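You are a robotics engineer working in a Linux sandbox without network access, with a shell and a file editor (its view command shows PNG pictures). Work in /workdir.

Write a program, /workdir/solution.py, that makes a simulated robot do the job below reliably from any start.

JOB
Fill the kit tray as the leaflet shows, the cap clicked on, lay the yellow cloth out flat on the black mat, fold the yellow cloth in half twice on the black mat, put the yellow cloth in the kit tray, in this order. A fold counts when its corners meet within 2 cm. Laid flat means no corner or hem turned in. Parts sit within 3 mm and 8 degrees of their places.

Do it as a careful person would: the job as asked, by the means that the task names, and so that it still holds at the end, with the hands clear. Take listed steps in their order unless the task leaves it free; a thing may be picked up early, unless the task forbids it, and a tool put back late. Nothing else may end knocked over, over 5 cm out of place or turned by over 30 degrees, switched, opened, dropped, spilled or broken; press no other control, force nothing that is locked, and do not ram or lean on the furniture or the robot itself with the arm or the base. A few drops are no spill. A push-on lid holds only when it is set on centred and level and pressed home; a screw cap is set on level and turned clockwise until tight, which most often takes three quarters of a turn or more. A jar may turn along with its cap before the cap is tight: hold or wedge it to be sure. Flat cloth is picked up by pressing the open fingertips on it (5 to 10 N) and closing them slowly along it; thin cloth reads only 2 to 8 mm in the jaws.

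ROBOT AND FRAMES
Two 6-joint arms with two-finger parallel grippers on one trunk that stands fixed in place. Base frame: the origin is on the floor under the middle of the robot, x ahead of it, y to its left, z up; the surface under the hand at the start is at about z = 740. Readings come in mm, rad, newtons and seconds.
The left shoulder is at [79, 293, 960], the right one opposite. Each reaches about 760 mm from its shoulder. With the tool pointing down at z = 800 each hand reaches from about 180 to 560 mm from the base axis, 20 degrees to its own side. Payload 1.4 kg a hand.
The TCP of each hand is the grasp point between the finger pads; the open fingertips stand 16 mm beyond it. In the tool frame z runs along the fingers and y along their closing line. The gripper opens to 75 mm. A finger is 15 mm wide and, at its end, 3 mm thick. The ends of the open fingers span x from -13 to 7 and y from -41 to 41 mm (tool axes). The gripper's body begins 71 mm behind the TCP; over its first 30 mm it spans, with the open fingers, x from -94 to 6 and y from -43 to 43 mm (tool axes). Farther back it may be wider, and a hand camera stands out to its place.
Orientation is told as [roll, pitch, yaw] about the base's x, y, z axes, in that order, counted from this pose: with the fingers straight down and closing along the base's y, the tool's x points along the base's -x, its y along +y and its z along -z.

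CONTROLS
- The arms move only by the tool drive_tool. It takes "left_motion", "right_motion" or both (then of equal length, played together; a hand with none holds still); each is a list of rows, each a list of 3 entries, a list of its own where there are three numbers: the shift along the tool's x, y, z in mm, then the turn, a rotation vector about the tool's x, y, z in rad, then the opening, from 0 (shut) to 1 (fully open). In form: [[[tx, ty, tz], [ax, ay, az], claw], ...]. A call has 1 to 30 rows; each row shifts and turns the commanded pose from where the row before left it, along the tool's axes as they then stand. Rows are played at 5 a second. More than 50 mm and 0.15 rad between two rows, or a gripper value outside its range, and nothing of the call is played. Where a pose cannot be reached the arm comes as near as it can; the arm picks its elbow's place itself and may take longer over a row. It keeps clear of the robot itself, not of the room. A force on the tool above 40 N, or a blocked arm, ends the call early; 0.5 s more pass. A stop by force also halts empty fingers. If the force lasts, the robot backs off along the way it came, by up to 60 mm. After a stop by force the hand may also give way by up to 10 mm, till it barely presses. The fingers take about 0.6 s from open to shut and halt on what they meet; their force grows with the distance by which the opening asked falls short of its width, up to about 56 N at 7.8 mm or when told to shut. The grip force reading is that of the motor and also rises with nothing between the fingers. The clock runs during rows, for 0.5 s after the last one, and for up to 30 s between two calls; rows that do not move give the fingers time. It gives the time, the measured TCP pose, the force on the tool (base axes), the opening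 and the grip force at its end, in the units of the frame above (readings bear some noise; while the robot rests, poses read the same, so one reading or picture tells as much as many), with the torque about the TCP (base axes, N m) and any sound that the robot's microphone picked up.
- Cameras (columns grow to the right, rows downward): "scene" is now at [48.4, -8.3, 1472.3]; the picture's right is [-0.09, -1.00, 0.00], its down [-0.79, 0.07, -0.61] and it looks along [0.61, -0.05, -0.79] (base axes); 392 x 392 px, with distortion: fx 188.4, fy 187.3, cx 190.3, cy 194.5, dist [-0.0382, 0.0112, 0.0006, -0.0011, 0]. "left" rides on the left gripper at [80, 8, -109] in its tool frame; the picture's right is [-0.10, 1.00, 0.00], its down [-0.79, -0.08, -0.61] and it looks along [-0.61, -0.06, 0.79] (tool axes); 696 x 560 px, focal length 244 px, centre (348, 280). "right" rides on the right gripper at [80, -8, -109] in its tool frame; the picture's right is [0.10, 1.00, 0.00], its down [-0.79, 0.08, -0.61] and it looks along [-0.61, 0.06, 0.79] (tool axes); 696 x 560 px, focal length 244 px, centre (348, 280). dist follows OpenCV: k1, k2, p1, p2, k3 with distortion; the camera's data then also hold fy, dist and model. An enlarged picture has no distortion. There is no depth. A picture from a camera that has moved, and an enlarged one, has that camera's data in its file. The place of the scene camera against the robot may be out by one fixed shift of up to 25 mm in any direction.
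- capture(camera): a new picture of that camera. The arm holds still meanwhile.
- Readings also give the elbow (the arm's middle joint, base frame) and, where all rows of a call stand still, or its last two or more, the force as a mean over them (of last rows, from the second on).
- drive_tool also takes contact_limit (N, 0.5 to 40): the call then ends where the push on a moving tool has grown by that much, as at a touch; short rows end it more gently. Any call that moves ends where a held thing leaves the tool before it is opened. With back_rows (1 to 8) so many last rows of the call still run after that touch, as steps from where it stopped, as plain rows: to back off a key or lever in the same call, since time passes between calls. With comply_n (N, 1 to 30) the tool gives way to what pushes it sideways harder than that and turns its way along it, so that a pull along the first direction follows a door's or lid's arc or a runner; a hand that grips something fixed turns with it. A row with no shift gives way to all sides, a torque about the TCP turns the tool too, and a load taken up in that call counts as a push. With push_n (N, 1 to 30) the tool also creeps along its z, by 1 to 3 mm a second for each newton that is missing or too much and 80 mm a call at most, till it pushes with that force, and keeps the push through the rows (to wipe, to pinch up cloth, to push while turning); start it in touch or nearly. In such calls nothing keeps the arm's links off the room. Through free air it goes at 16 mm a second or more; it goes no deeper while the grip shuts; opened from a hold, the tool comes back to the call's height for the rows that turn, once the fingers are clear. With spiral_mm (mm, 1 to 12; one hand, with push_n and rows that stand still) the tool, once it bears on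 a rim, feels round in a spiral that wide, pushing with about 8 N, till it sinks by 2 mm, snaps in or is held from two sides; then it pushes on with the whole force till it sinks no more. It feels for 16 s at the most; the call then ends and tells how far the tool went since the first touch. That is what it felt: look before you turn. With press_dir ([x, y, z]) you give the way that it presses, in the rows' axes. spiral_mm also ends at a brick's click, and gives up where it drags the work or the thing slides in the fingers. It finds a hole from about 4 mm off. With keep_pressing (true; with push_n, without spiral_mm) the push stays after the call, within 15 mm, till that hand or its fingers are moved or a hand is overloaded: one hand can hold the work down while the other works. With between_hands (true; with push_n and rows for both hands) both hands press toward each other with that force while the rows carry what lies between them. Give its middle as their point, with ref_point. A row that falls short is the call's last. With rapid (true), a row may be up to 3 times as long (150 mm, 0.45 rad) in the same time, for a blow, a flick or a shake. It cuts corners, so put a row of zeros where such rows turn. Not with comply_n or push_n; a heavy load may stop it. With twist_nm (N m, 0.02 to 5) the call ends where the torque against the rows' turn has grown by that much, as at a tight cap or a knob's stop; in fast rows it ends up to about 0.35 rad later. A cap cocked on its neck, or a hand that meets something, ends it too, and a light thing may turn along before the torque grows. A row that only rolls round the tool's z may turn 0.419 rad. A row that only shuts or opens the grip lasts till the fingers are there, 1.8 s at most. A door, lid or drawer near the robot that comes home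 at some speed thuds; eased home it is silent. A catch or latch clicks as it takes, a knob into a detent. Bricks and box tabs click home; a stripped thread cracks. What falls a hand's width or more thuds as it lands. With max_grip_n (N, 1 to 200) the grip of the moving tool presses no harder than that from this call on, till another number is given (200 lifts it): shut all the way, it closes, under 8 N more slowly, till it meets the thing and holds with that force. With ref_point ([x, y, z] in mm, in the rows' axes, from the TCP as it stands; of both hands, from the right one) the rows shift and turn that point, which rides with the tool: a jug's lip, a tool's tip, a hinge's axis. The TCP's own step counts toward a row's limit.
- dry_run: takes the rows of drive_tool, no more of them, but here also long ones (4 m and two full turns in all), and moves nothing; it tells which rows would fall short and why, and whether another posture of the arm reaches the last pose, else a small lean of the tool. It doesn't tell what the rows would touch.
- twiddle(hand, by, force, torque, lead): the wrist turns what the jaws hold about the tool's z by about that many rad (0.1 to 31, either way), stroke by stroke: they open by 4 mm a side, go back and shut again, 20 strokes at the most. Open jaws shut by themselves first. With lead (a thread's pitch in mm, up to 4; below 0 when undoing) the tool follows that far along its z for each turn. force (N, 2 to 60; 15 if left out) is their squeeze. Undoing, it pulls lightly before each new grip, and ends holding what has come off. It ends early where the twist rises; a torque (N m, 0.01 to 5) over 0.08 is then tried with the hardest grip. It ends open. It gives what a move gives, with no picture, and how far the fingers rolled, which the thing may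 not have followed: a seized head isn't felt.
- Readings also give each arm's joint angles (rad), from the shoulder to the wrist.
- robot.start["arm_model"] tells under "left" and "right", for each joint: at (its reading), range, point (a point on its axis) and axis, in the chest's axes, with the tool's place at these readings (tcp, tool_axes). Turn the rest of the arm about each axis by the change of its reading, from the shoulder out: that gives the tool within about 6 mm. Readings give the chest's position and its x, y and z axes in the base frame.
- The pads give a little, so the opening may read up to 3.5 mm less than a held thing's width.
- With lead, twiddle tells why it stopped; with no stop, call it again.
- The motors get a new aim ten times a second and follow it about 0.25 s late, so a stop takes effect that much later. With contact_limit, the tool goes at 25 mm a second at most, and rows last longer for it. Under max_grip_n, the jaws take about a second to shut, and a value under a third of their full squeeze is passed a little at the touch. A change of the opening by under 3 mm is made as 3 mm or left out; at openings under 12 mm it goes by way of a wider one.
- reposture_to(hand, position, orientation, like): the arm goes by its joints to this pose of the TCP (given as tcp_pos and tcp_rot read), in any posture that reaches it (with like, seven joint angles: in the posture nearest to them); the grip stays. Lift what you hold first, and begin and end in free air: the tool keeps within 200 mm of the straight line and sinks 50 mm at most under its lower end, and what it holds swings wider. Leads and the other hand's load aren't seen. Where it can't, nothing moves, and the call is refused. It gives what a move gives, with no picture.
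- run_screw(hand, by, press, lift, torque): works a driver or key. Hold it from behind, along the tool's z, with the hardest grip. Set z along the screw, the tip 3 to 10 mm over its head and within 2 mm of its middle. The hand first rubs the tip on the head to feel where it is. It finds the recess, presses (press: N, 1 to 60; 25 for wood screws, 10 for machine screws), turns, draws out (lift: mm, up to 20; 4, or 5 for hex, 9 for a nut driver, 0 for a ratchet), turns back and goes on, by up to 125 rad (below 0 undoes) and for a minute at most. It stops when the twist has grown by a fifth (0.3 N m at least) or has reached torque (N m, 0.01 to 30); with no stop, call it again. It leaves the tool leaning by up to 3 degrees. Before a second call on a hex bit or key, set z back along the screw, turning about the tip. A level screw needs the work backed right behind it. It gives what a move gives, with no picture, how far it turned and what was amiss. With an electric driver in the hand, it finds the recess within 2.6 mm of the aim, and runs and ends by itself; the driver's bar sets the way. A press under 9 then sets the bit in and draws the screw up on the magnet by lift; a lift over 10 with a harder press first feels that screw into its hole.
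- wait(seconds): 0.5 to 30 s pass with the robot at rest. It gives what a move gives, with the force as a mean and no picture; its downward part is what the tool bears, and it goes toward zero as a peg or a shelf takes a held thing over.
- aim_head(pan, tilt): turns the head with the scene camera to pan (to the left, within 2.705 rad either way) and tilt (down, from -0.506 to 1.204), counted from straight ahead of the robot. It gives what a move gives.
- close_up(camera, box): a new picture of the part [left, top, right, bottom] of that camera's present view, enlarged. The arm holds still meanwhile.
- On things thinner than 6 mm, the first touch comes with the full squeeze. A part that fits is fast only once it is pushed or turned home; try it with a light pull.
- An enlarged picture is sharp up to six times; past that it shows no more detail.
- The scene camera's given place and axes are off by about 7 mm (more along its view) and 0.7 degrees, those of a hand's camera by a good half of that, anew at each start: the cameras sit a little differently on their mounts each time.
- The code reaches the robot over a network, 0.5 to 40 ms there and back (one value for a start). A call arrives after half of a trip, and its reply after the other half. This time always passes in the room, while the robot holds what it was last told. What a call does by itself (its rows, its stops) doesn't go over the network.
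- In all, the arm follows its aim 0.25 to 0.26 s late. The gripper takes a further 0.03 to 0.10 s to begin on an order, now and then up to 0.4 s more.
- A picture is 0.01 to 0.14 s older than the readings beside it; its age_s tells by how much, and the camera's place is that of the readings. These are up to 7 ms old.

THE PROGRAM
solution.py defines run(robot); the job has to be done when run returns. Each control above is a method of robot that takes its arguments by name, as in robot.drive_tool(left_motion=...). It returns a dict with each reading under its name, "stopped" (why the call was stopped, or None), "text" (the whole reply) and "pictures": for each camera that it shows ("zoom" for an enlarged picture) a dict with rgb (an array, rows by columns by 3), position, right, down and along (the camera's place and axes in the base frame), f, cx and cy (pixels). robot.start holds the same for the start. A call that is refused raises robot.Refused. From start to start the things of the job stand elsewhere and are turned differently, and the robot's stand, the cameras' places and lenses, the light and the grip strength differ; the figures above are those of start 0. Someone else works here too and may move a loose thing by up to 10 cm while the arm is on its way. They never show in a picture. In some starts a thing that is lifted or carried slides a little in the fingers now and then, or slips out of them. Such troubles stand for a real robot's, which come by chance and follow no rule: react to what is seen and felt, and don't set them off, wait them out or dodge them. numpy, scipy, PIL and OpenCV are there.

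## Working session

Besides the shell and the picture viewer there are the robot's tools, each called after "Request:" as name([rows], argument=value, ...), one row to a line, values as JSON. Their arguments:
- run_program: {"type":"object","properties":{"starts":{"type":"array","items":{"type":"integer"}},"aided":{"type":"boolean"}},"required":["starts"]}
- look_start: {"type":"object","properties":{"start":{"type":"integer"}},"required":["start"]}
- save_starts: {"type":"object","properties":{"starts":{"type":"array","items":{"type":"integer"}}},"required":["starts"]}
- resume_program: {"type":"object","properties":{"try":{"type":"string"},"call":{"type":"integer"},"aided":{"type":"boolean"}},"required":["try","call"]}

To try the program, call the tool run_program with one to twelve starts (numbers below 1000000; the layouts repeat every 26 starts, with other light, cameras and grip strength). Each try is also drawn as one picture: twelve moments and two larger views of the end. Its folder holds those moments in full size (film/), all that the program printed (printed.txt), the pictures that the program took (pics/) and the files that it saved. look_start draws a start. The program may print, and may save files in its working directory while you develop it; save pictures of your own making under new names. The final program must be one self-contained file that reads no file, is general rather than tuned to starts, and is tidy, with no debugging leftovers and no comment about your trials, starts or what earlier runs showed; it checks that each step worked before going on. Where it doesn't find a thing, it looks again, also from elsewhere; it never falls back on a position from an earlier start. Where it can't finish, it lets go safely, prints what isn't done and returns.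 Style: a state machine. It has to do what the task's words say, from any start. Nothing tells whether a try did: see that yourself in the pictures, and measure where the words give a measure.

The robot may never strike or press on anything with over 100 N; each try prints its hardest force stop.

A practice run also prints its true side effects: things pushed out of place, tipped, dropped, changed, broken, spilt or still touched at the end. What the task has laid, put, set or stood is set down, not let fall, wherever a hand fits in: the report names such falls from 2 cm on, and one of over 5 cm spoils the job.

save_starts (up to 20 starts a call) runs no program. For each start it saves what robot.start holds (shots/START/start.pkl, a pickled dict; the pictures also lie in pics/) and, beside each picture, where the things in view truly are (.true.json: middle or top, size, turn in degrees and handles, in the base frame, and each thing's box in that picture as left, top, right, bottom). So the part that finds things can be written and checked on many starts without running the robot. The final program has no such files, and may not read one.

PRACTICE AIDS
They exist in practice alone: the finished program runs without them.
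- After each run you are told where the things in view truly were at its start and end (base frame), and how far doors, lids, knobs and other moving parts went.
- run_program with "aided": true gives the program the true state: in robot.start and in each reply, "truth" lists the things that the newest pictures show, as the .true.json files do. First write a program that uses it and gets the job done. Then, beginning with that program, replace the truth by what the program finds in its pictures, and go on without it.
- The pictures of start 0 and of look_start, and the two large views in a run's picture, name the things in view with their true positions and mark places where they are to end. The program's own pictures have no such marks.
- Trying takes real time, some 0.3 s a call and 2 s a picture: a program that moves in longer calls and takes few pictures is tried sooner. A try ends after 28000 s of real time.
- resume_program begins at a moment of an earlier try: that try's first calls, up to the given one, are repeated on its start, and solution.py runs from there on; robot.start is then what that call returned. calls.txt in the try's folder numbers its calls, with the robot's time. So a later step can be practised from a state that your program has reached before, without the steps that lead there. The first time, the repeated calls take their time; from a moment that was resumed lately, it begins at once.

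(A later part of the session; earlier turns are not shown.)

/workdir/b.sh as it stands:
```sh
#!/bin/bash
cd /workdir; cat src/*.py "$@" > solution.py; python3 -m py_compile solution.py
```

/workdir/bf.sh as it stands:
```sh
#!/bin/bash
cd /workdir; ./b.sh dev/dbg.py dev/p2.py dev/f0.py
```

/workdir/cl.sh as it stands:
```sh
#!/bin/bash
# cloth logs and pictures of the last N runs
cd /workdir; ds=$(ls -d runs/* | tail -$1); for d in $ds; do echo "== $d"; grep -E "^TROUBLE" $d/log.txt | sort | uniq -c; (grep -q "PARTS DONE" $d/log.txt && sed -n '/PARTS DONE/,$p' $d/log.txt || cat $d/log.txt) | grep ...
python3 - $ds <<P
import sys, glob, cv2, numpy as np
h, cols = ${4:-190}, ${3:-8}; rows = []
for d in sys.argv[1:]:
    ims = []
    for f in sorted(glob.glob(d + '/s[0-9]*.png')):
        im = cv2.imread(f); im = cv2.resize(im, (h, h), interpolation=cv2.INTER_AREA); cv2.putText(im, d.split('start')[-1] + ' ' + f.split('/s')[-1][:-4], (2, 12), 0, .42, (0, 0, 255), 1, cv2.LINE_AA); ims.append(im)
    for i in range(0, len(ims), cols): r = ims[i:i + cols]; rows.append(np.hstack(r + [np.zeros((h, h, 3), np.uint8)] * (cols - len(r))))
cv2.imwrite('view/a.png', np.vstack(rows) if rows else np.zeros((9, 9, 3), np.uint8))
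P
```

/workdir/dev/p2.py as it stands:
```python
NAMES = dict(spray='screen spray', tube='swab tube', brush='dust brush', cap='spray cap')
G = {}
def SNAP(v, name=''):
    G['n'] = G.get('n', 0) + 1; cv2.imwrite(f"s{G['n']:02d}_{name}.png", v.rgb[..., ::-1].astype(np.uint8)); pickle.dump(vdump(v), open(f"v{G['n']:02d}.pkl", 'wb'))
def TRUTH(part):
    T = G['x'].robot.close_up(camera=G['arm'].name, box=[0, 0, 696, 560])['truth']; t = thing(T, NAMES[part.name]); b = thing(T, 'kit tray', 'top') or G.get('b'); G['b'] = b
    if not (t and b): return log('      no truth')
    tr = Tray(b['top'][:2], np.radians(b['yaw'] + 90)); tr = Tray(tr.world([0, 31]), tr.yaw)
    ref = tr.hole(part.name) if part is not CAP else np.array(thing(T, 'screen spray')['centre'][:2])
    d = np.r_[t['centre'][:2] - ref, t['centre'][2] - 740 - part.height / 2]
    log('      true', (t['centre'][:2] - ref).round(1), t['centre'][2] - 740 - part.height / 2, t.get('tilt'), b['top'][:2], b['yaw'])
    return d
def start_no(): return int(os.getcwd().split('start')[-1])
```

```bash
cd /workdir; cat src/58_bench.py src/30_rig.py; grep -n "def camera" -A8 src/20_arm.py
```

```text
# ---------------------------------------------------------------- what stands where

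class Bench:
    """Keeps track of the tray, the parts and the cloth, and tells the rig what to keep clear of."""

    TILES = [(60, -110), (60, 110), (240, -110), (240, 110), (-90, -110), (-90, 110), (240, 340), (-20, 340), (60, -300)]

    def __init__(self, rig):
        self.rig, self.tray, self.cloth = rig, None, None
        self.poses = {}
        self.publish()

    def publish(self):
        mat = self.rig.mat
        boxes = {"back of the bench": (Frame(mat.world([650, 100]), mat.yaw), np.array([300, 600]), 300),
                 "side of the bench": (Frame(mat.world([100, -565]), mat.yaw), np.array([270, 300]), 45)}
        boxes.update({part.name: part.obstacle(*pose) for part, pose in self.poses.items()})
        if self.tray is not None:
            boxes.update(self.tray.obstacles())
        self.rig.obstacles = boxes

    def put(self, part, pose):
        self.poses.pop(part, None)
        if pose is not None:
            self.poses[part] = pose
        self.publish()

    def on_bench(self, xy):
        return (np.abs(self.rig.mat.local(xy) - [130, 60]) < [305, 460]).all(-1)

    def seat(self, part):
        """Where the part belongs."""
        if part is CAP:
            foot, axis = self.poses[SPRAY]
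            return foot + axis * CAP_SEAT, axis
        return self.tray.seat(part)

    def seated(self, part):
        known = part in self.poses and (part is not CAP or self.seated(SPRAY))
        return known and norm(self.poses[part][0] - self.seat(part)[0]) < 3

    def wide_view(self):
        return self.rig.scene_view(at(self.rig.mat.world([130, 110] + box_corners([290, 400]))))

    def look_at_tray(self):
        """True if the scene camera shows the tray; what sits in it goes along with it."""
        before = self.tray
        inside = [part for part in self.poses if self.seated(part)] if before else []
        for rough in (before, None):
            rough = rough or find_tray(self.wide_view(), self.rig.mat)
            if rough is not None:
                view = self.rig.scene_view(rough.foam_corners())
                for part in inside:
                    view.hide(part.hull(at(rough.world(before.local(self.poses[part][0])), self.poses[part][0][2] - TABLE_Z), UP))
                tray, _, share = rough.fitted(view)
                if share > 0.5:
                    self.move_tray(tray)
                    return True
        return False

    def move_tray(self, tray):
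        inside = [part for part in PARTS if self.tray and self.seated(part)]
        self.tray = tray
        for part in inside:
            self.poses[part] = self.seat(part)
        self.publish()

    def spot(self, part, view, near=None, within=130.0):
        """The pose of a loose part in a picture, or None."""
        if part is CAP:
            for other, pose in self.poses.items():
                if other is not CAP:
                    view.hide(other.hull(*pose))

        def allowed(xy):
            outside = (np.abs(self.tray.local(xy)) > Tray.HALF + 5).any(-1)
            return self.on_bench(xy) & outside & (near is None or norm(xy - near[:2]) < within)

        return part.find(view, allowed)

    def tile(self, xy, half=130):
        return self.rig.scene_view(np.vstack([at(xy[:2] + box_corners([half, half]), height) for height in (0, 60)]))

    def look_for(self, parts):
        """Find these loose parts with the scene camera; gives those that it does not show."""
        tiles, views = [self.rig.mat.world(tile) for tile in self.TILES], {}
        for part in sorted(parts, key=lambda part: part is CAP):
            last = self.poses.get(part)
            order = range(len(tiles)) if last is None else np.argsort(norm(tiles - last[0][:2]))
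            self.put(part, None)
            for i in order:
                if i not in views:
                    views[i] = self.tile(tiles[i])
                rough = self.spot(part, views[i])
                pose = rough and self.spot(part, self.tile(rough[0], 70), rough[0], 40)
                if pose:
                    self.put(part, pose)
                    break
        return [part for part in parts if part not in self.poses]

    def look_at_cloth(self, height=3.0, closely=False):
        """True if the cameras show the cloth; closely, a hand's camera fills in what the scene camera does not show."""
        rig = self.rig
        rough = cloth_outline([self.wide_view()], height, rig.mat.world([0, 130]), 420, 3)[0]
        if rough is None or not closely:
            self.cloth = rough
            return rough is not None
        views = [rig.scene_view(np.vstack([at(rough + offset, height) for offset in box_corners([14, 14])]))]; G['view'] = views[0]
        while True:
            self.cloth, cut = cloth_outline(views, height, (rough.min(0) + rough.max(0)) / 2, np.ptp(rough, axis=0).max() / 2 + 70, 0.7)
            if self.cloth is None or len(cut) == 0 or len(views) > 2:
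                return self.cloth is not None
            view = rig.peek(at(cut[np.argsort(cut[:, 0])[len(cut) // 2]] + box_corners([55, 55]))); log('   peek', len(cut), cut.mean(0), view is not None)
            if view is None:
                return True
            views.append(view); G['peek'] = view

# ---------------------------------------------------------------- both arms and the cameras

class Rig:
    """Moves the arms to true poses and takes pictures whose camera poses are true."""

    def __init__(self, robot):
        self.robot = robot
        self.arms = [Arm(name, robot.start) for name in HANDS]
        self.left, self.right = self.arms
        self.reply, self.snaps = robot.start, 0
        self.mat = None
        self.scene = robot.start["pictures"]["scene"]
        self.scene_error = np.zeros(6)
        self.obstacles = {}
        self.variety, self.chance = 0.0, np.random.default_rng(0)

    def varied(self, costs):
        """Costs with some chance in them after a failure, so that the next attempt goes another way."""
        return costs + self.variety * self.chance.random(np.shape(costs))

    def other(self, arm):
        return self.right if arm is self.left else self.left

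    def heard(self, reply):
        self.reply = reply
        self.snaps += "snap" in reply["text"] or "click" in reply["text"]
        for arm in self.arms:
            arm.update(reply)
        return reply

    def play(self, paths, claws=None, **options):
        """Drive along paths of joint readings of equal length; True if the call ran to its end."""
        count = len(next(iter(paths.values())))
        for first in range(0, count, 30):
            motions = {}
            for arm, path in paths.items():
                claw = np.broadcast_to((claws or {}).get(arm, arm.claw), count)
                motions[arm.name + "_motion"] = [arm.row_to(*row) for row in list(zip(path, claw))[first:first + 30]]
            reply = self.heard(self.robot.drive_tool(**motions, **options))
            short = "out of reach" in reply["text"] and any(norm(arm.pose[0] - arm.goal[0]) > 25 for arm in paths)
            if reply["stopped"] or short or "push_n" in options or "comply_n" in options:
                for arm in paths:
                    arm.rest_here()
            if reply["stopped"] or short:
                return False
        return True

    def sync(self, *arms):
        """In free air, give the robot an absolute aim so that its commanded pose is known again."""
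        for arm in arms:
            if arm.in_step:
                continue
            position, axes = arm.chain(arm.aim)[:2]
            angles = Rotation.from_matrix(axes @ TOOL_DOWN).as_euler("xyz")
            like = np.zeros(7)
            like[arm.joints] = arm.aim
            try:
                self.heard(self.robot.reposture_to(hand=arm.name, position=position.tolist(),
                                                   orientation=angles.tolist(), like=like.tolist()))
            except self.robot.Refused:
                continue
            arm.command, arm.lead, arm.in_step = (position, axes), np.zeros(6), not self.reply["stopped"]

    @staticmethod
    def joint_path(arm, poses):
        path = []
        for pose in poses:
            q = arm.reach(pose, -0.02)
            if q is None:
                raise Trouble(f"the {arm.name} hand cannot reach {np.round(pose[0])}")
            path.append(q)
        return path

    def move(self, goals, step=20.0, claws=None, **options):
        """Move hands in straight lines through their lists of poses, in step with each other."""
        poses = {arm: [] for arm in goals}
        starts = {arm: arm.goal for arm in goals}
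        for ends in zip(*goals.values()):
            twists = {arm: twist_between(starts[arm], end) for arm, end in zip(goals, ends)}
            count = max(max(norm(t[:3]) / step, norm(t[3:]) / min(0.105, step / 150)) for t in twists.values())
            count = max(int(np.ceil(count)), 1)
            for arm, end in zip(goals, ends):
                poses[arm] += [shifted(starts[arm], twists[arm] * (i + 1) / count) for i in range(count)]
                starts[arm] = end
        return self.play({arm: self.joint_path(arm, poses[arm]) for arm in goals}, claws, **options)

    def line(self, arm, *poses, step=20.0, claw=None, **options):
        return self.move({arm: poses}, step, None if claw is None else {arm: claw}, **options)

    def shift(self, arm, offset, **options):
        position, axes = arm.goal
        return self.line(arm, (position + offset, axes), **options)

    def grip(self, claws, rows=4, **options):
        return self.play({arm: [arm.aim] * rows for arm in claws}, claws, **options)

    def settle(self, *arms, within=2.0):
        """Lead the joints on until friction no longer keeps the hands off their aims."""
        for _ in range(4):
            off = [arm for arm in arms if norm(arm.pose[0] - arm.goal[0]) > within]
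            for arm in off:
                arm.lead = arm.lead + np.clip(arm.aim - arm.q, -0.02, 0.02)
            if not off or not self.play({arm: [arm.aim] for arm in off}):
                return

    def swing_path(self, arm, start, end, step):
        """A path by the joints that sinks no lower than the line between its ends."""
        heights = [arm.true_chain(q)[0][2] for q in (start, end)]
        for count in itertools.count(1):
            path = [start + (end - start) * i / count for i in range(count + 1)]
            poses = [arm.chain(q)[:2] for q in path]
            twists = np.array([twist_between(a, b) for a, b in zip(poses, poses[1:])])
            if norm(twists[:, :3]).max() < step and norm(twists[:, 3:]).max() < 0.105:
                break
        for i in range(1, count):
            position, axes = arm.true_chain(path[i])[:2]
            lack = heights[0] + (heights[1] - heights[0]) * i / count - position[2]
            raised = arm.reach((position + UP * lack, axes), -0.02) if lack > 0 else None
            path[i] = path[i] if raised is None else raised
        return path[1:]

    @staticmethod
    def raised(arm, q, rise):
        """Joint readings with the hand higher by rise, and drawn in as far as that takes."""
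        position, axes = arm.true_chain(q)[:2]
        inward = np.r_[unit(arm.base - position[:2]), 0]
        lifted = (arm.reach((position + UP * rise + inward * pull, axes), 0.0) for pull in np.arange(0, 2 * rise, 15))
        return next((found for found in lifted if found is not None), q)

    def route(self, arm, end, step, gap):
        """A path by the joints on which the hand and its load keep clear of what stands about."""
        best = (-np.inf, None)
        for first, last in sorted(itertools.product((0, 50, 100, 160), repeat=2), key=sum):
            stops = [arm.aim, self.raised(arm, arm.aim, first), self.raised(arm, end, last), end]
            path = [q for a, b in zip(stops, stops[1:]) if a is not b for q in self.swing_path(arm, a, b, step)] or [end]
            dense = np.linspace([arm.aim] + path[:-1], path, 4).swapaxes(0, 1).reshape(-1, 6)
            positions, axes = map(np.array, zip(*(arm.true_chain(q)[:2] for q in dense)))
            gaps = self.clearance(positions, axes, gap=gap, load=arm.load)
            from_ends = [gaps[i] - 4 + 0.15 * norm(positions - positions[i]) for i in (0, -1)]
            spare = (gaps - np.minimum(np.min(from_ends, 0), 22)).min()
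            if spare > best[0]:
                best = (spare, path)
            if spare >= 0:
                break
        return best[1]

    def in_turns(self, left, right):
        """The two arms' paths, with pauses where they would come too near each other; None if there is no way."""
        balls = [[arm.balls(q) for q in path] for arm, path in zip(self.arms, (left, right))]
        gaps = np.array([[ball_gap(a, b) for b in balls[1]] for a in balls[0]])
        least = min(20.0, gaps[0, 0] - 3, gaps[-1, -1] - 3)
        ways = {(0, 0): []}
        for i, j in zip(*np.nonzero(gaps >= least)):
            before = [ways[cell] for cell in ((i - 1, j), (i, j - 1), (i - 1, j - 1)) if cell in ways]
            if before:
                ways[i, j] = min(before, key=len) + [(i, j)]
        way = ways.get((len(left) - 1, len(right) - 1))
        return way and {self.left: [left[i] for i, _ in way], self.right: [right[j] for _, j in way]}

    def swing(self, goals, step=34.0, claws=None):
        """Take hands through free air to joint readings."""
        self.sync(*goals)
        gaps = {arm: max(arm.gap, (claws or {}).get(arm, 0) * FULL_GAP) for arm in goals}
        paths = self.in_turns(*[[arm.aim] + (self.route(arm, goals[arm], step, gaps[arm]) if arm in goals else [])
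                                for arm in self.arms])
        if paths is None:
            raise Trouble("the arms are in each other's way")
        if not self.play({arm: paths[arm] for arm in goals}, claws):
            raise Trouble("an arm was stopped on its way: " + str(self.reply["stopped"]))
        for arm in goals:
            lag = np.clip(arm.aim - arm.q, -0.01, 0.01) * arm.lead / arm.friction
            arm.friction = np.clip(arm.friction + 0.15 * lag * arm.in_step, 0.001, 0.03)

    def park(self, *arms):
        """Swing the arms out to their sides, high above the bench."""
        self.swing({arm: np.array([-1.15, -0.1, 1.8, 1.35, 1.57, 0.0]) for arm in arms})

    def clearance(self, positions, axes, ignore=(), wall=None, skim=0.0, gap=None, load=()):
        """For any number of hand poses, how far the hand keeps from the bench, the trunk and what stands about.

        A wall (a point and a normal) is an upright plane that the hand has to stay in front of.
        The bench counts as lower by skim. The fingertips count only if their gap is given."""
        hand = np.vstack([Arm.HAND if gap is None else Arm.hand_balls(gap), *load])
        centres = positions[..., None, :] + hand[:, :3] @ np.swapaxes(axes, -1, -2)
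        beam = self.shelf().max(0)
        gaps = [centres[..., 2] - TABLE_Z + skim, norm(np.maximum(centres - beam, 0)[..., ::2]), norm(centres[..., :2]) - 90]
        gaps += [norm(centres[..., :2] - arm.base) - 75 for arm in self.arms]
        if wall is not None:
            gaps.append((centres[..., :2] - wall[0]) @ wall[1])
        for name, (frame, half, height) in self.obstacles.items():
            if name not in ignore:
                beyond = np.concatenate([np.abs(frame.local(centres)) - half, centres[..., 2:] - TABLE_Z - height], -1)
                gaps.append(norm(np.maximum(beyond, 0)))
        return (np.min(gaps, 0) - hand[:, 3]).min(-1)

    def allows(self, arm, positions, axes, room=0.12, clear=12.0, **options):
        positions = np.broadcast_to(positions, axes.shape[:-1])
        good = np.array(arm.rough_joints(positions, axes)[1] > room)
        good[good] = self.clearance(positions[good], axes[good], **options) > clear
        return good

    def apart(self, left, right):
        """The gap between the two arms at these joint readings."""
        return ball_gap(self.left.balls(left), self.right.balls(right))

    def hand_view(self, arm, box=None):
        if box is None:
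            view = View(self.robot.capture(camera=arm.name)["pictures"][arm.name])
        else:
            view = View(self.robot.close_up(camera=arm.name, box=[int(v) for v in box])["pictures"]["zoom"])
        view.q = arm.joints_in(view)
        arm.place(view)
        for part in arm.fingers(arm.gap):
            view.hide(view.hand[0] + part @ view.hand[1].T, view.f * 0.012)
        return view

    def hand_zoom(self, arm, points, margin=6):
        """A picture of a hand's camera, enlarged round these points."""
        whole = arm.lens
        pixels = whole.project(points, arm.camera(arm.pose))
        size = np.array(whole.gray.shape[::-1])
        half = size / 2 * np.clip(((np.ptp(pixels, axis=0) + 2 * margin) / size).max(), 1 / 6, 1)
        middle = np.clip((pixels.min(0) + pixels.max(0)) / 2, half, size - half)
        return self.hand_view(arm, np.rint(np.r_[middle - half, middle + half]))

    def peek(self, points):
        """A picture of these points from the hand's camera that can look down on them best, or None."""
        middle, draw, options = points.mean(0), self.chance.uniform, []
        for arm in self.arms:
            positions = at(middle[:2] + draw(-220, 220, (6000, 2)), 0) + UP * draw(110, 260, (6000, 1))
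            axes = hand_axes(draw(-np.pi, np.pi, 6000), draw(0, 0.9, 6000), draw(-np.pi, np.pi, 6000))
            eyes, lenses = arm.camera((positions, axes))
            local = (points - eyes[:, None]) @ lenses
            u, v = np.moveaxis(local[..., :2] / np.maximum(local[..., 2:], 1), -1, 0)
            good = ((np.abs(u) < 1.2) & (v > -1.05) & (v < -0.05)).all(1) & (eyes[:, 0] > self.shelf(40)[:, 0].max())
            good[good] = self.allows(arm, positions[good], axes[good], 0.15, 30, gap=FULL_GAP)
            costs = norm(eyes - middle) / 300 + 2 * norm(unit(eyes - middle)[:, :2])
            options += [(costs[i], arm, (positions[i], axes[i])) for i in np.flatnonzero(good)]
        if not options:
            return None
        _, arm, pose = min(options, key=lambda option: option[0])
        self.swing({arm: self.joint_path(arm, [pose])[0]})
        view = self.hand_view(arm)
        self.park(arm)
        return view

    def learn_from(self, arm, views, slack):
        """Fit the arm's calibration anew to the mat's edges in these pictures."""
        turns = np.vstack([np.zeros(3), np.eye(3), -np.eye(3)]) * slack
        arm.sightings = []
        for view in views:
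            arm.place(view)
            fits = [fit_to_mat(view, self.mat, slack, np.r_[0, 0, 0, turn]) for turn in turns]
            camera, information, counts = max(fits, key=lambda fit: fit[2].sum())
            if np.sum(counts >= 10) >= 3 and counts.sum() >= 70:
                arm.note(view.q, camera, information)
        arm.refit()

    def aim_head(self, xy):
        offset = at(xy) - self.scene["position"]
        self.heard(self.robot.aim_head(pan=heading(offset), tilt=float(np.arctan2(-offset[2], norm(offset[:2])))))
        self.scene = self.robot.capture(camera="scene")["pictures"]["scene"]

    def scene_view(self, points=None):
        """An undistorted picture of the scene camera, enlarged round these points."""
        whole = View(self.scene)
        size = np.array(whole.gray.shape[::-1])
        box = np.r_[0, 0, size]
        if points is not None:
            pixels = whole.project(points, shifted((whole.position, whole.axes), self.scene_error))
            half = np.clip(np.ptp(pixels, axis=0).max() / 2 + 2, size.min() / 12, size.min() / 2)
            middle = np.clip((pixels.min(0) + pixels.max(0)) / 2, half, size - half)
            box = np.r_[middle - half, middle + half]
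        view = View(self.robot.close_up(camera="scene", box=[int(round(v)) for v in box])["pictures"]["zoom"])
        view.position, view.axes = shifted((view.position, view.axes), self.scene_error)
        for arm in self.arms:
            for hull in arm.hulls():
                view.hide(hull)
        view.hide(self.shelf(12))
        return view

    def shelf(self, margin=0):
        """Corners of the beam that carries the two arms."""
        shift = np.mean([arm.error[12:15] for arm in self.arms], 0)
        top = self.left.point[0, 2] - 20
        return shift + np.array(list(itertools.product([-120, 160 + margin], [-420, 420], [top - 60, top])))

    def locate_mat(self):
        """Find the mat with the scene camera and calibrate that camera on it."""
        for spot in ([430, 0], [430, 250], [430, -250]):
            self.aim_head(spot)
            self.mat = find_mat(self.scene_view(at(Frame(spot, 0).world(box_corners([330, 560])))))
            if self.mat is None:
                continue
            self.aim_head(self.mat.world([80, 60]))
            view = self.scene_view(at(self.mat.world(box_corners(MAT_HALF + 50))))
            camera, _, counts = fit_to_mat(view, self.mat, 0.02)
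            if np.sum(counts >= 10) >= 3:
                self.scene_error = twist_between((view.position, view.axes), camera)
                return
        raise Trouble("the black mat was not found")

    def survey_poses(self, arm, count, seed):
        """Joint readings, as unlike as can be, from which the hand's camera sees much of the mat."""
        generator = np.random.default_rng(seed)
        outline = at(polygon_samples(self.mat.world(box_corners(MAT_HALF)), 8)[0])
        candidates = []
        for _ in range(4000):
            xy = arm.base + generator.uniform(230, 620) * towards(
                heading(self.mat.xy - arm.base) + generator.uniform(-0.9, 0.9))
            yaw = heading(xy - arm.base) + generator.uniform(-1.4, 1.4)
            pose = (at(xy, generator.uniform(150, 300)),
                    hand_axes(yaw, generator.uniform(-0.3, 0.8)) @ rot([generator.uniform(-0.45, 0.45), 0, 0]))
            position, axes = arm.camera(pose)
            local = (outline - position) @ axes
            u, v = (local[:, :2] / np.maximum(local[:, 2:], 1)).T
            seen = (np.abs(u) < 1.25) & (v > -1.0) & (v < np.where(np.abs(u) < 0.6, 0.0, 0.3))
            hand = arm.outline(pose)
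            if (seen.reshape(4, -1).sum(1).min() < 3 or seen.sum() < 22 or hand[:, 2].min() < TABLE_Z + 130
                    or hand[:, 0].min() < 190 or self.mat.local(hand)[:, 0].max() > 300):
                continue
            q = arm.reach(pose, 0.15)
            if q is not None:
                candidates.append((q, arm.camera_slope(q)[1] / arm.PLAY[:, None]))
            if len(candidates) >= 90:
                break
        normal, chosen = np.linalg.inv(arm.doubt), []
        while candidates and len(chosen) < count:
            gains = [np.linalg.slogdet(normal + slope.T @ slope)[1] for _, slope in candidates]
            q, slope = candidates.pop(int(np.argmax(gains)))
            normal = normal + slope.T @ slope
            chosen.append(q)
        return chosen

    def locate_fingers(self, arm):
        """Learn how the camera sits on the hand from the fingertips, held up before the room's walls."""
        brightest = 0
        for swing, wrist in itertools.product((0.0, 0.4, -0.5, -1.0), (0.2, -0.3)):
            self.swing({arm: np.array([swing, -0.3, 1.9, wrist, 1.57, 0.0])}, claws={arm: 1.0})
            view = self.hand_view(arm, [248, 190, 448, 350])
            brightest = np.maximum(brightest, view.gray)
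            arm.tip_rays = fingertip_rays(brightest, view, arm.tip_directions(np.zeros(6)))
            if arm.tip_rays is not None:
                return arm.refit()

    def calibrate(self, arm):
        """Look at the mat from several postures until they agree on the arm's errors."""
        views = []
        for seed in range(3):
            poses = self.survey_poses(arm, 7, seed)
            while poses:
                self.swing({arm: poses.pop(int(np.argmin([np.abs(q - arm.aim).max() for q in poses])))})
                views.append(self.hand_view(arm))
            for slack in (0.08, 0.05, 0.02, 0.01):
                self.learn_from(arm, views, slack)
            if arm.agreeing() >= 6:
                return views
        raise Trouble(f"the {arm.name} camera does not show the mat")


def fingertip_rays(gray, view, expected):
    """Directions, in the camera's axes, of the two fingertips where they stand before a light ground."""
    gray = cv2.GaussianBlur(gray, (0, 0), 1.0)
    dark, light = np.percentile(gray[-len(gray) // 5:], 10), np.percentile(gray, 75)
    shade = np.clip((gray - dark) / (light - dark) * 2.5 - 0.4, 0, 1)
    size = int(0.04 * view.f)
    half = size // 2
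    v, u = np.mgrid[-5 * size:5 * size + 1, -3 * size:3 * size + 1]
    rays = []
    for side, ray in zip((-1, 1), expected):
        # A fingertip is the point of a long dark wedge that leans inwards.
        across, near = u * side, np.maximum(np.abs(u), np.abs(v)) <= size
        finger = (v > 2) & (across > 0.05 * v - 3) & (across < 0.5 * v)
        ground = near & ((v < -3) | (across < -0.3 * v - size / 3) | (across > v + size / 3))
        kernel = ground / ground.sum() - finger / finger.sum() - (finger & near) / (finger & near).sum()
        score = cv2.filter2D(shade, -1, kernel.astype(np.float32))
        score[:, np.abs((np.arange(gray.shape[1]) - view.centre[0]) / view.f - ray[0]) > 0.1] = 0
        score[:size] = score[-size:] = 0
        row, column = np.unravel_index(score.argmax(), score.shape)
        if score[row, column] < 0.75:
            return None
        patch = shade[row - half:row + half, column - half:column + half] < 0.5
        labels = ndimage.label(patch)[0]
        rows, columns = np.nonzero(patch & (labels == labels[-1, half + side * half // 4]))
        if len(rows) == 0 or rows.min() == 0:
            return None
        point = rows < rows.min() + 0.008 * view.f
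        tip = np.array([column + columns[point].mean(), row + rows.min() - 0.5]) - half
        rays.append((tip - view.centre) / view.f)
    spread = np.abs(np.diff(rays - expected, axis=0))
    return np.array(rays) if (spread < [0.14, 0.03]).all() else None

183:    def camera_mount(self):
184-        return shifted(self.mount, self.error[18:])
185-
186:    def camera(self, pose):
187-        position, axes = self.camera_mount
188-        return pose[0] + pose[1] @ position, pose[1] @ axes
189-
190-    def place(self, view):
191-        """Give a picture of this hand's camera its true pose, and the hand's."""
192-        view.hand = self.true_chain(view.q)[:2]
193-        view.position, view.axes = self.camera(view.hand)
194-
--
200:    def camera_slope(self, q):
201-        """The camera's pose, and how it changes with each of the errors."""
202-        position, tool, axes, points = self.true_chain(q)
203-        camera = self.camera((position, tool))
204-        joints = np.vstack([np.cross(axes, camera[0] - points).T, axes.T])
205-        base = np.eye(6)
206-        base[:3, 3:] = np.cross(np.eye(3), camera[0] - points[0]).T
207-        return camera, np.hstack([joints, joints * self.levers(q), base, np.kron(np.eye(2), tool)])
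208-
```

```bash
cd /workdir; echo "max=7" > dev/params.txt; ./bf.sh; ls runs | tail -8
```

```text
131_start49
131_start72
132_start72
133_start43
133_start52
133_start53
133_start55
134_start53
```

Request:
resume_program(try="133_start52", call=291, aided=true)

```text
start 52: the program ran to its end; ended at 541 s after 121 calls; force stops 0; side effects: none; picture: runs/135_start52/film.png
truly, at the start (base frame, mm): screen spray middle [591.0, -108.0, 784.0], turned 45.0 degrees; dust brush middle [651.0, -20.0, 776.0], turned -88.0 degrees; swab tube middle [415.0, -90.0, 773.0], turned 63.0 degrees; spray cap middle [590.0, -185.0, 753.0], turned 167.0 degrees; yellow cloth middle [351.0, 150.0, 757.0], its own corners [[366.0, 262.0, 742.0], [384.0, 178.0, 741.0], [425.0, 74.0, 741.0], [253.0, 154.0, 741.0]], 32% lying open; black mat top [422.0, -135.0, 740.0], turned -90.0 degrees; kit tray top [545.0, 154.0, 744.0], turned -90.0 degrees; kit tray middle [545.0, 185.0, 755.0], turned -90.0 degrees; thumb nut middle [555.0, -355.0, 745.0], turned -90.0 degrees; thumb nut middle [607.0, -355.0, 745.0], turned -90.0 degrees; face plate middle [635.0, -470.0, 755.0], turned -90.0 degrees; panel rest middle [635.0, -470.0, 746.0], turned -90.0 degrees; thumb nut middle [659.0, -355.0, 745.0], turned -90.0 degrees
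truly, at the end (base frame, mm): screen spray middle [599.0, 276.0, 787.0], turned 156.0 degrees; dust brush middle [539.0, 276.0, 780.0], turned -62.0 degrees; swab tube middle [484.0, 275.0, 777.0], turned 141.0 degrees; spray cap middle [599.0, 276.0, 823.0], turned -118.0 degrees; yellow cloth middle [427.0, -128.0, 741.0], its own corners [[555.0, -256.0, 741.0], [300.0, -251.0, 741.0], [303.0, -3.0, 741.0], [556.0, 1.0, 742.0]], 99% lying open; black mat top [422.0, -135.0, 740.0], turned -90.0 degrees; kit tray top [543.0, 154.0, 744.0], turned -90.0 degrees
```

```bash
cd /workdir; ./cl.sh 1 "." 4 300
```

```text
== runs/135_start52
      1 TROUBLE a hand was stopped: None
STATE flatten 341.6 1
  truth [[-56,397,2],[-38,313,1],[3,209,1],[-169,289,1]] top 62.0 open 0.32
#1 call 6 area 20038 sides [200. 164.  10. 232.] diag [239. 166.] nicks [ 9.5  8.7 14.8  7.2] bulge 52.7 worth 0.02 hem 0.39 chord 193
   gap 2.2 right turn -0.92 [[  47. -148.]
 [ -69.  161.]]
   hang [[77,-115,151],[68,-153,46],[-20,-223,143],[39,-139,320]] top 350.0 open 0.16
STATE flatten 393.2 10
  truth [[49,31,1],[43,-67,3],[-129,-43,1],[-91,208,1]] top 40.0 open 0.61
#2 call 30 area 40342 sides [241. 265. 190. 136.] diag [248. 324.] nicks [15.9 31.3  5.9  1.3] bulge 20.0 worth 0.4 hem 0.67 chord 252
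   gaps 2.4 2.2 width 149 span 154 turn 0.24 lane [0. 0.] 0.03 (-1,330) [42.0,42.0]
TROUBLE a hand was stopped: None
STATE survey 438.5 11
STATE flatten 439.3 11
  truth [[77,78,1],[38,-52,1],[-67,-37,1],[-26,172,1]] top 37.0 open 0.38
#3 call 62 area 23611 sides [171. 229. 129. 116.] diag [185. 254.] nicks [10.9 33.2  9.4  3.3] bulge 17.9
   gap 4.3 right turn 0.17 [[ -87.  208.]
 [  29. -101.]]
   hang [[15,210,323],[-69,200,326],[-47,169,134],[-66,224,89]] top 360.0 open 0.1
STATE flatten 479.6 14
  truth [[106,-21,1],[28,-139,1],[-21,35,1],[-85,103,2]] top 33.0 open 0.47
#4 call 88 area 29410 sides [228.  84. 256. 163.] diag [254. 283.] nicks [ 1.2  1.2  6.5 23.5] bulge 23.4 worth 0.18 hem 0.22 chord 228
   gaps 2.2 2.8 width 151 span 154 turn -1.03 lane [0. 0.] 0.03 (1,330) [42.0,42.0]
   hang 2.2 2.8 [([-0., 3.,-4.]),([-0.,-2.,-0.])]
   hang [[-199,-80,278],[-232,-105,79],[-211,124,85],[-201,85,268]] top 307.0 open 0.21
STATE flatten 532.4 15
  truth [[133,-121,1],[-122,-116,1],[-119,132,1],[134,136,2]] top 9.0 open 0.99
#5 call 121 area 65566 sides [255. 250. 253. 256.] diag [358. 359.] nicks [0.1 3.3 2.2 1.4] bulge 5.2
```

View /workdir/view/a.png

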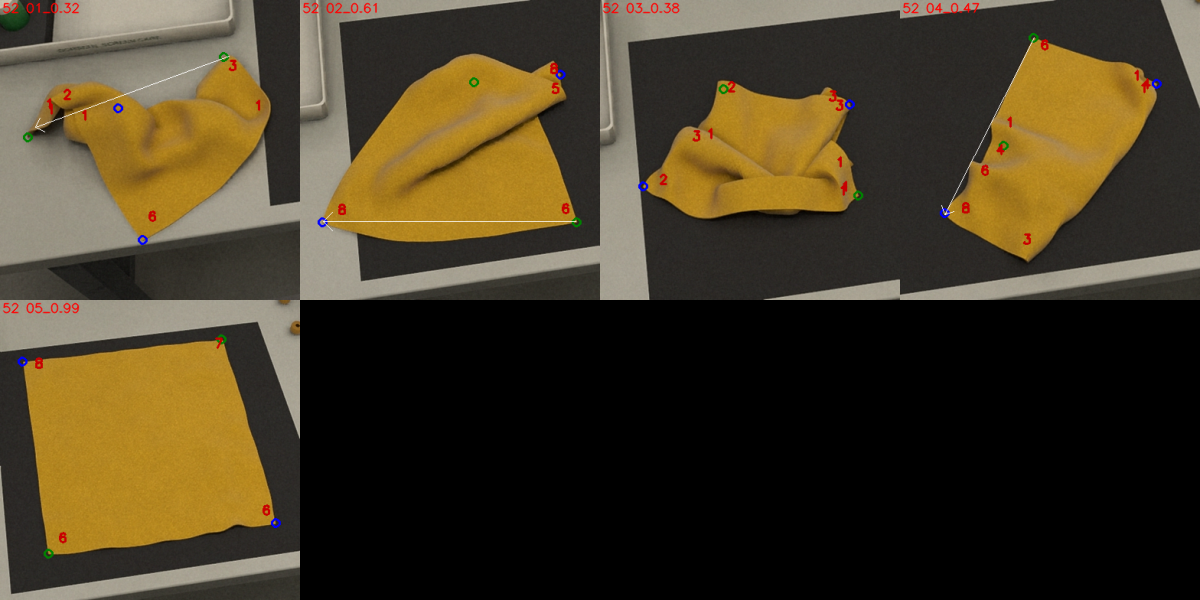

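```bash
cd /workdir; grep -n -i "reach" runs/135_start52/spy.txt | cut -c1-900 | head -5; cat dev/dbg.py | head -50
```

```text
49:49 425.8 drive_tool {'left_motion': 4, 'right_motion': 4}  right hand out of reach, approached as far as the arm can: row 4 (row 4: the arm would meet the other arm; short by 6.0 mm and 0.0 rad) [[323.5, 11.8, 827.8], 2.4, [0.6, 0.1, -2.5], [285.2, -113.8, 823.5], 2.2, [0.8, -0.3, -2.5]]
50:50 426.8 drive_tool {'left_motion': 20, 'right_motion': 20}  right hand out of reach, approached as far as the arm can: row 1 (row 1: the arm would meet the other arm; short by 10.0 mm and 0.017 rad) [[325.3, 10.3, 841.7], 2.4, [-0.2, 0.8, -1.0], [286.6, -114.1, 826.7], 2.2, [0.3, 1.0, -1.8]]
103:103 506.2 drive_tool {'left_motion': 8, 'right_motion': 8}  left hand out of reach, approached as far as the arm can: row 5 (row 5: the arm would meet the other arm; short by 4.0 mm and 0.0 rad) [[361.6, -78.2, 764.2], 2.2, [-3.9, 3.8, 1.3], [494.9, -138.7, 757.7], 16.3, [-3.8, -2.5, 6.0]]

import pickle, time, os
np.set_printoptions(linewidth=200, suppress=True, precision=2)
_LOG = []
def log(*a):
    with open('log.txt', 'a') as f:
        print(*a, file=f)
def save_state(rig, name, **extra):
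    pickle.dump(dict(arms=[{k: v for k, v in a.__dict__.items() if k != 'lens'} for a in rig.arms], mat=(rig.mat.xy, rig.mat.yaw), scene=rig.scene, scene_error=rig.scene_error, **extra), open(name, 'wb'))
def load_state(robot, name):
    d = pickle.load(open(name, 'rb')); rig = Rig.__new__(Rig); rig.robot = robot; rig.arms = []
    for a in d['arms']:
        arm = Arm.__new__(Arm); arm.__dict__.update(a); arm.measure_links(); arm.load = np.empty((0, 4)); arm.lens = View(pickle.load(open('/workdir/shots/%d/start.pkl' % int(name.split('start')[-1].split('/')[0]), 'rb'))['pictures'][arm.name]); arm.friction = a.get('friction', np.array([3.0, 11.0, 7.0, 5.0, 6.0, 4.0]) / 1000); arm.update(robot.start); arm.rest_here(); arm.claw = 0 if arm.gap < 12 else arm.gap / 75; rig.arms.append(arm)
    rig.left, rig.right = rig.arms; rig.mat = Frame(*d['mat']); rig.scene = d['scene']; rig.scene_error = d['scene_error']; rig.reply = robot.start; rig.snaps = 0; rig.obstacles = {}; rig.variety, rig.chance = 0.0, np.random.default_rng(0)
    return rig, d
def vdump(v):
    d = dict(v.__dict__); d['rgb'] = v.rgb.astype(np.uint8); d.pop('gray'); d = {k: x for k, x in d.items() if k in ('rgb','f','centre','position','axes','hidden','hand','q')}
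    return d
def vload(d):
    v = View.__new__(View); v.__dict__.update(d); v.rgb = v.rgb.astype(np.float32); v.gray = v.rgb.mean(2); return v
def truth_frame(rig, truth):
    m = [t for t in truth if t['name'] == 'black mat'][0]
    F = Frame(m['top'][:2], np.radians(m['yaw'] + 90))
    return lambda p: np.concatenate([rig.mat.world(F.local(np.array(p, float))), np.array(p, float)[..., 2:]], -1)
def thing(truth, name, key='centre'):
    return next((t for t in truth if t['name'] == name and key in t), None)
class Spy:
    """logs every call with whatever its reply says beyond the readings"""
    def __init__(s, robot): s._r = robot; s.start = robot.start; s.Refused = robot.Refused; s.n = 0; s.truth = None
    def __getattr__(s, name):
        fn = getattr(s._r, name)
        def call(**kw):
            rep = fn(**kw); s.n += 1
            keys = ('clock', 'left_', 'right_', 'chest', 'head pan', 'truth')
            txt = ' | '.join(l for l in rep.get('text', '').split('\n') if l.strip() and not l.startswith(keys))
            a = {k: (len(v) if k.endswith('motion') else v) for k, v in kw.items() if k != 'press_dir'}
            with open('spy.txt', 'a') as f:
                print(s.n, rep.get('clock'), name, a, rep.get('stopped') or '', ' | '.join(t for t in txt.split(' | ') if 'joints allow' not in t)[:600] if name not in ('capture', 'close_up') else '', [rep.get(h + k) for h in HANDS if h + '_motion' in kw for k in ('_tcp_pos', '_finger_gap', '_contact_force')], file=f)
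            return rep
        return call
def guard(fn):
    def run(robot):
        import traceback
        try: fn(robot)
        except Exception: log('CRASH', traceback.format_exc()[-700:])
    return run
```

Request:
resume_program(try="133_start53", call=292, aided=true)

```text
start 53: the program ran to its end; ended at 638 s after 187 calls; force stops 0; side effects: none; picture: runs/136_start53/film.png
truly, at the start (base frame, mm): screen spray middle [452.0, 51.0, 784.0], turned -21.0 degrees; dust brush middle [631.0, -18.0, 776.0], turned -145.0 degrees; swab tube middle [613.0, 40.0, 773.0], turned 82.0 degrees; spray cap middle [372.0, 131.0, 753.0], turned -147.0 degrees; yellow cloth middle [282.0, 377.0, 756.0], its own corners [[271.0, 496.0, 742.0], [249.0, 396.0, 741.0], [366.0, 311.0, 741.0], [185.0, 366.0, 738.0]], 33% lying open; black mat top [372.0, 65.0, 740.0], turned -90.0 degrees; kit tray top [495.0, 354.0, 744.0], turned -90.0 degrees; kit tray middle [495.0, 385.0, 755.0], turned -90.0 degrees; thumb nut middle [505.0, -155.0, 745.0], turned -90.0 degrees; face plate middle [585.0, -270.0, 755.0], turned -90.0 degrees; panel rest middle [585.0, -270.0, 746.0], turned -90.0 degrees; terminal case middle [585.0, -445.0, 766.0], turned -90.0 degrees; thumb nut middle [557.0, -155.0, 745.0], turned -90.0 degrees; keyboard unit middle [522.0, -597.0, 745.0], turned -88.0 degrees; thumb nut middle [609.0, -155.0, 745.0], turned -90.0 degrees; display unit middle [612.0, -597.0, 744.0], turned -92.0 degrees
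truly, at the end (base frame, mm): screen spray middle [544.0, 475.0, 787.0], turned 75.0 degrees; dust brush middle [485.0, 473.0, 780.0], turned -108.0 degrees; swab tube middle [430.0, 472.0, 777.0], turned 130.0 degrees; spray cap middle [544.0, 475.0, 823.0], turned -147.0 degrees; yellow cloth middle [372.0, 63.0, 742.0], its own corners [[240.0, 191.0, 741.0], [496.0, 187.0, 741.0], [496.0, -65.0, 741.0], [246.0, -64.0, 741.0]], 100% lying open; black mat top [372.0, 65.0, 740.0], turned -90.0 degrees; kit tray top [490.0, 351.0, 744.0], turned -89.0 degrees; kit tray middle [490.0, 382.0, 755.0], turned -89.0 degrees
```

Request:
resume_program(try="133_start43", call=217, aided=true)

```text
start 43: the program ran to its end; ended at 602 s after 216 calls; force stops 0; side effects: none; picture: runs/137_start43/film.png
truly, at the start (base frame, mm): screen spray middle [667.0, 348.0, 784.0], turned -114.0 degrees; dust brush middle [595.0, 169.0, 776.0], turned -62.0 degrees; swab tube middle [460.0, -7.0, 773.0], turned -99.0 degrees; spray cap middle [569.0, 326.0, 753.0], turned -84.0 degrees; yellow cloth middle [308.0, 519.0, 759.0], its own corners [[339.0, 643.0, 743.0], [314.0, 533.0, 741.0], [382.0, 456.0, 741.0], [211.0, 513.0, 741.0]], 31% lying open; black mat top [372.0, 215.0, 740.0], turned -90.0 degrees; kit tray top [495.0, 504.0, 744.0], turned -90.0 degrees; keyboard unit middle [522.0, -447.0, 745.0], turned -88.0 degrees; terminal case middle [585.0, -295.0, 766.0], turned -90.0 degrees; display unit middle [612.0, -447.0, 744.0], turned -92.0 degrees; cell cradle middle [535.0, -570.0, 744.0], turned -90.0 degrees; face plate middle [585.0, -120.0, 755.0], turned -90.0 degrees; panel rest middle [585.0, -120.0, 746.0], turned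 -90.0 degrees; kit tray middle [495.0, 535.0, 755.0], turned -90.0 degrees; thumb nut middle [505.0, -5.0, 745.0], turned -90.0 degrees
truly, at the end (base frame, mm): screen spray middle [549.0, 626.0, 787.0], turned -49.0 degrees; dust brush middle [489.0, 626.0, 780.0], turned -34.0 degrees; swab tube middle [434.0, 625.0, 777.0], turned 15.0 degrees; spray cap middle [549.0, 626.0, 823.0], turned -51.0 degrees; yellow cloth middle [372.0, 183.0, 742.0], its own corners [[498.0, 311.0, 741.0], [482.0, 76.0, 741.0], [248.0, 56.0, 741.0], [242.0, 310.0, 741.0]], 100% lying open; black mat top [372.0, 215.0, 740.0], turned -90.0 degrees; kit tray top [493.0, 504.0, 744.0], turned -89.0 degrees; kit tray middle [493.0, 535.0, 755.0], turned -89.0 degrees
```

Request:
resume_program(try="133_start55", call=342, aided=true)

```text
start 55: the program ran to its end; ended at 803 s after 266 calls; force stops 2, the hardest at 40 N; side effects: none; picture: runs/138_start55/film.png
truly, at the start (base frame, mm): screen spray middle [361.0, -264.0, 784.0], turned 113.0 degrees; dust brush middle [406.0, -421.0, 776.0], turned 57.0 degrees; swab tube middle [492.0, -264.0, 773.0], turned 162.0 degrees; spray cap middle [584.0, -208.0, 753.0], turned -31.0 degrees; yellow cloth middle [455.0, 75.0, 757.0], its own corners [[552.0, 140.0, 741.0], [493.0, 66.0, 741.0], [445.0, -36.0, 741.0], [396.0, 139.0, 709.0]], 34% lying open; black mat top [344.0, -182.0, 740.0], turned -135.0 degrees; kit tray top [636.0, -64.0, 744.0], turned -135.0 degrees; face plate middle [258.0, -569.0, 755.0], turned -135.0 degrees; thumb nut middle [283.0, -431.0, 745.0], turned -135.0 degrees; panel rest middle [258.0, -569.0, 746.0], turned -135.0 degrees; thumb nut middle [320.0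, -468.0, 745.0], turned -135.0 degrees; thumb nut middle [356.0, -505.0, 745.0], turned -135.0 degrees; thumb nut middle [393.0, -542.0, 745.0], turned -135.0 degrees; encoder knob middle [375.0, -644.0, 747.0], turned -135.0 degrees; terminal case middle [134.0, -693.0, 766.0], turned -135.0 degrees; encoder knob middle [332.0, -686.0, 747.0], turned -135.0 degrees
truly, at the end (base frame, mm): screen spray middle [764.0, -24.0, 787.0], turned 105.0 degrees; dust brush middle [722.0, 19.0, 780.0], turned 38.0 degrees; swab tube middle [684.0, 58.0, 777.0], turned 124.0 degrees; spray cap middle [764.0, -24.0, 823.0], turned -36.0 degrees; yellow cloth middle [287.0, -188.0, 747.0], its own corners [[386.0, -324.0, 741.0], [248.0, -139.0, 741.0], [273.0, -94.0, 749.0], [373.0, -72.0, 741.0]], 55% lying open; black mat top [344.0, -182.0, 740.0], turned -135.0 degrees; kit tray top [637.0, -68.0, 744.0], turned -136.0 degrees; face plate middle [258.0, -569.0, 755.0], turned -135.0 degrees; panel rest middle [258.0, -569.0, 746.0], turned -135.0 degrees; thumb nut middle [283.0, -431.0, 745.0], turned -135.0 degrees; thumb nut middle [320.0, -468.0, 745.0], turned -135.0 degrees; terminal case middle [134.0, -693.0, 766.0], turned -135.0 degrees; thumb nut middle [356.0, -505.0, 745.0], turned -135.0 degrees; thumb nut middle [393.0, -542.0, 745.0], turned -135.0 degrees; encoder knob middle [332.0, -686.0, 747.0], turned -135.0 degrees; keyboard unit middle [-18.0, -756.0, 745.0], turned -133.0 degrees
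```

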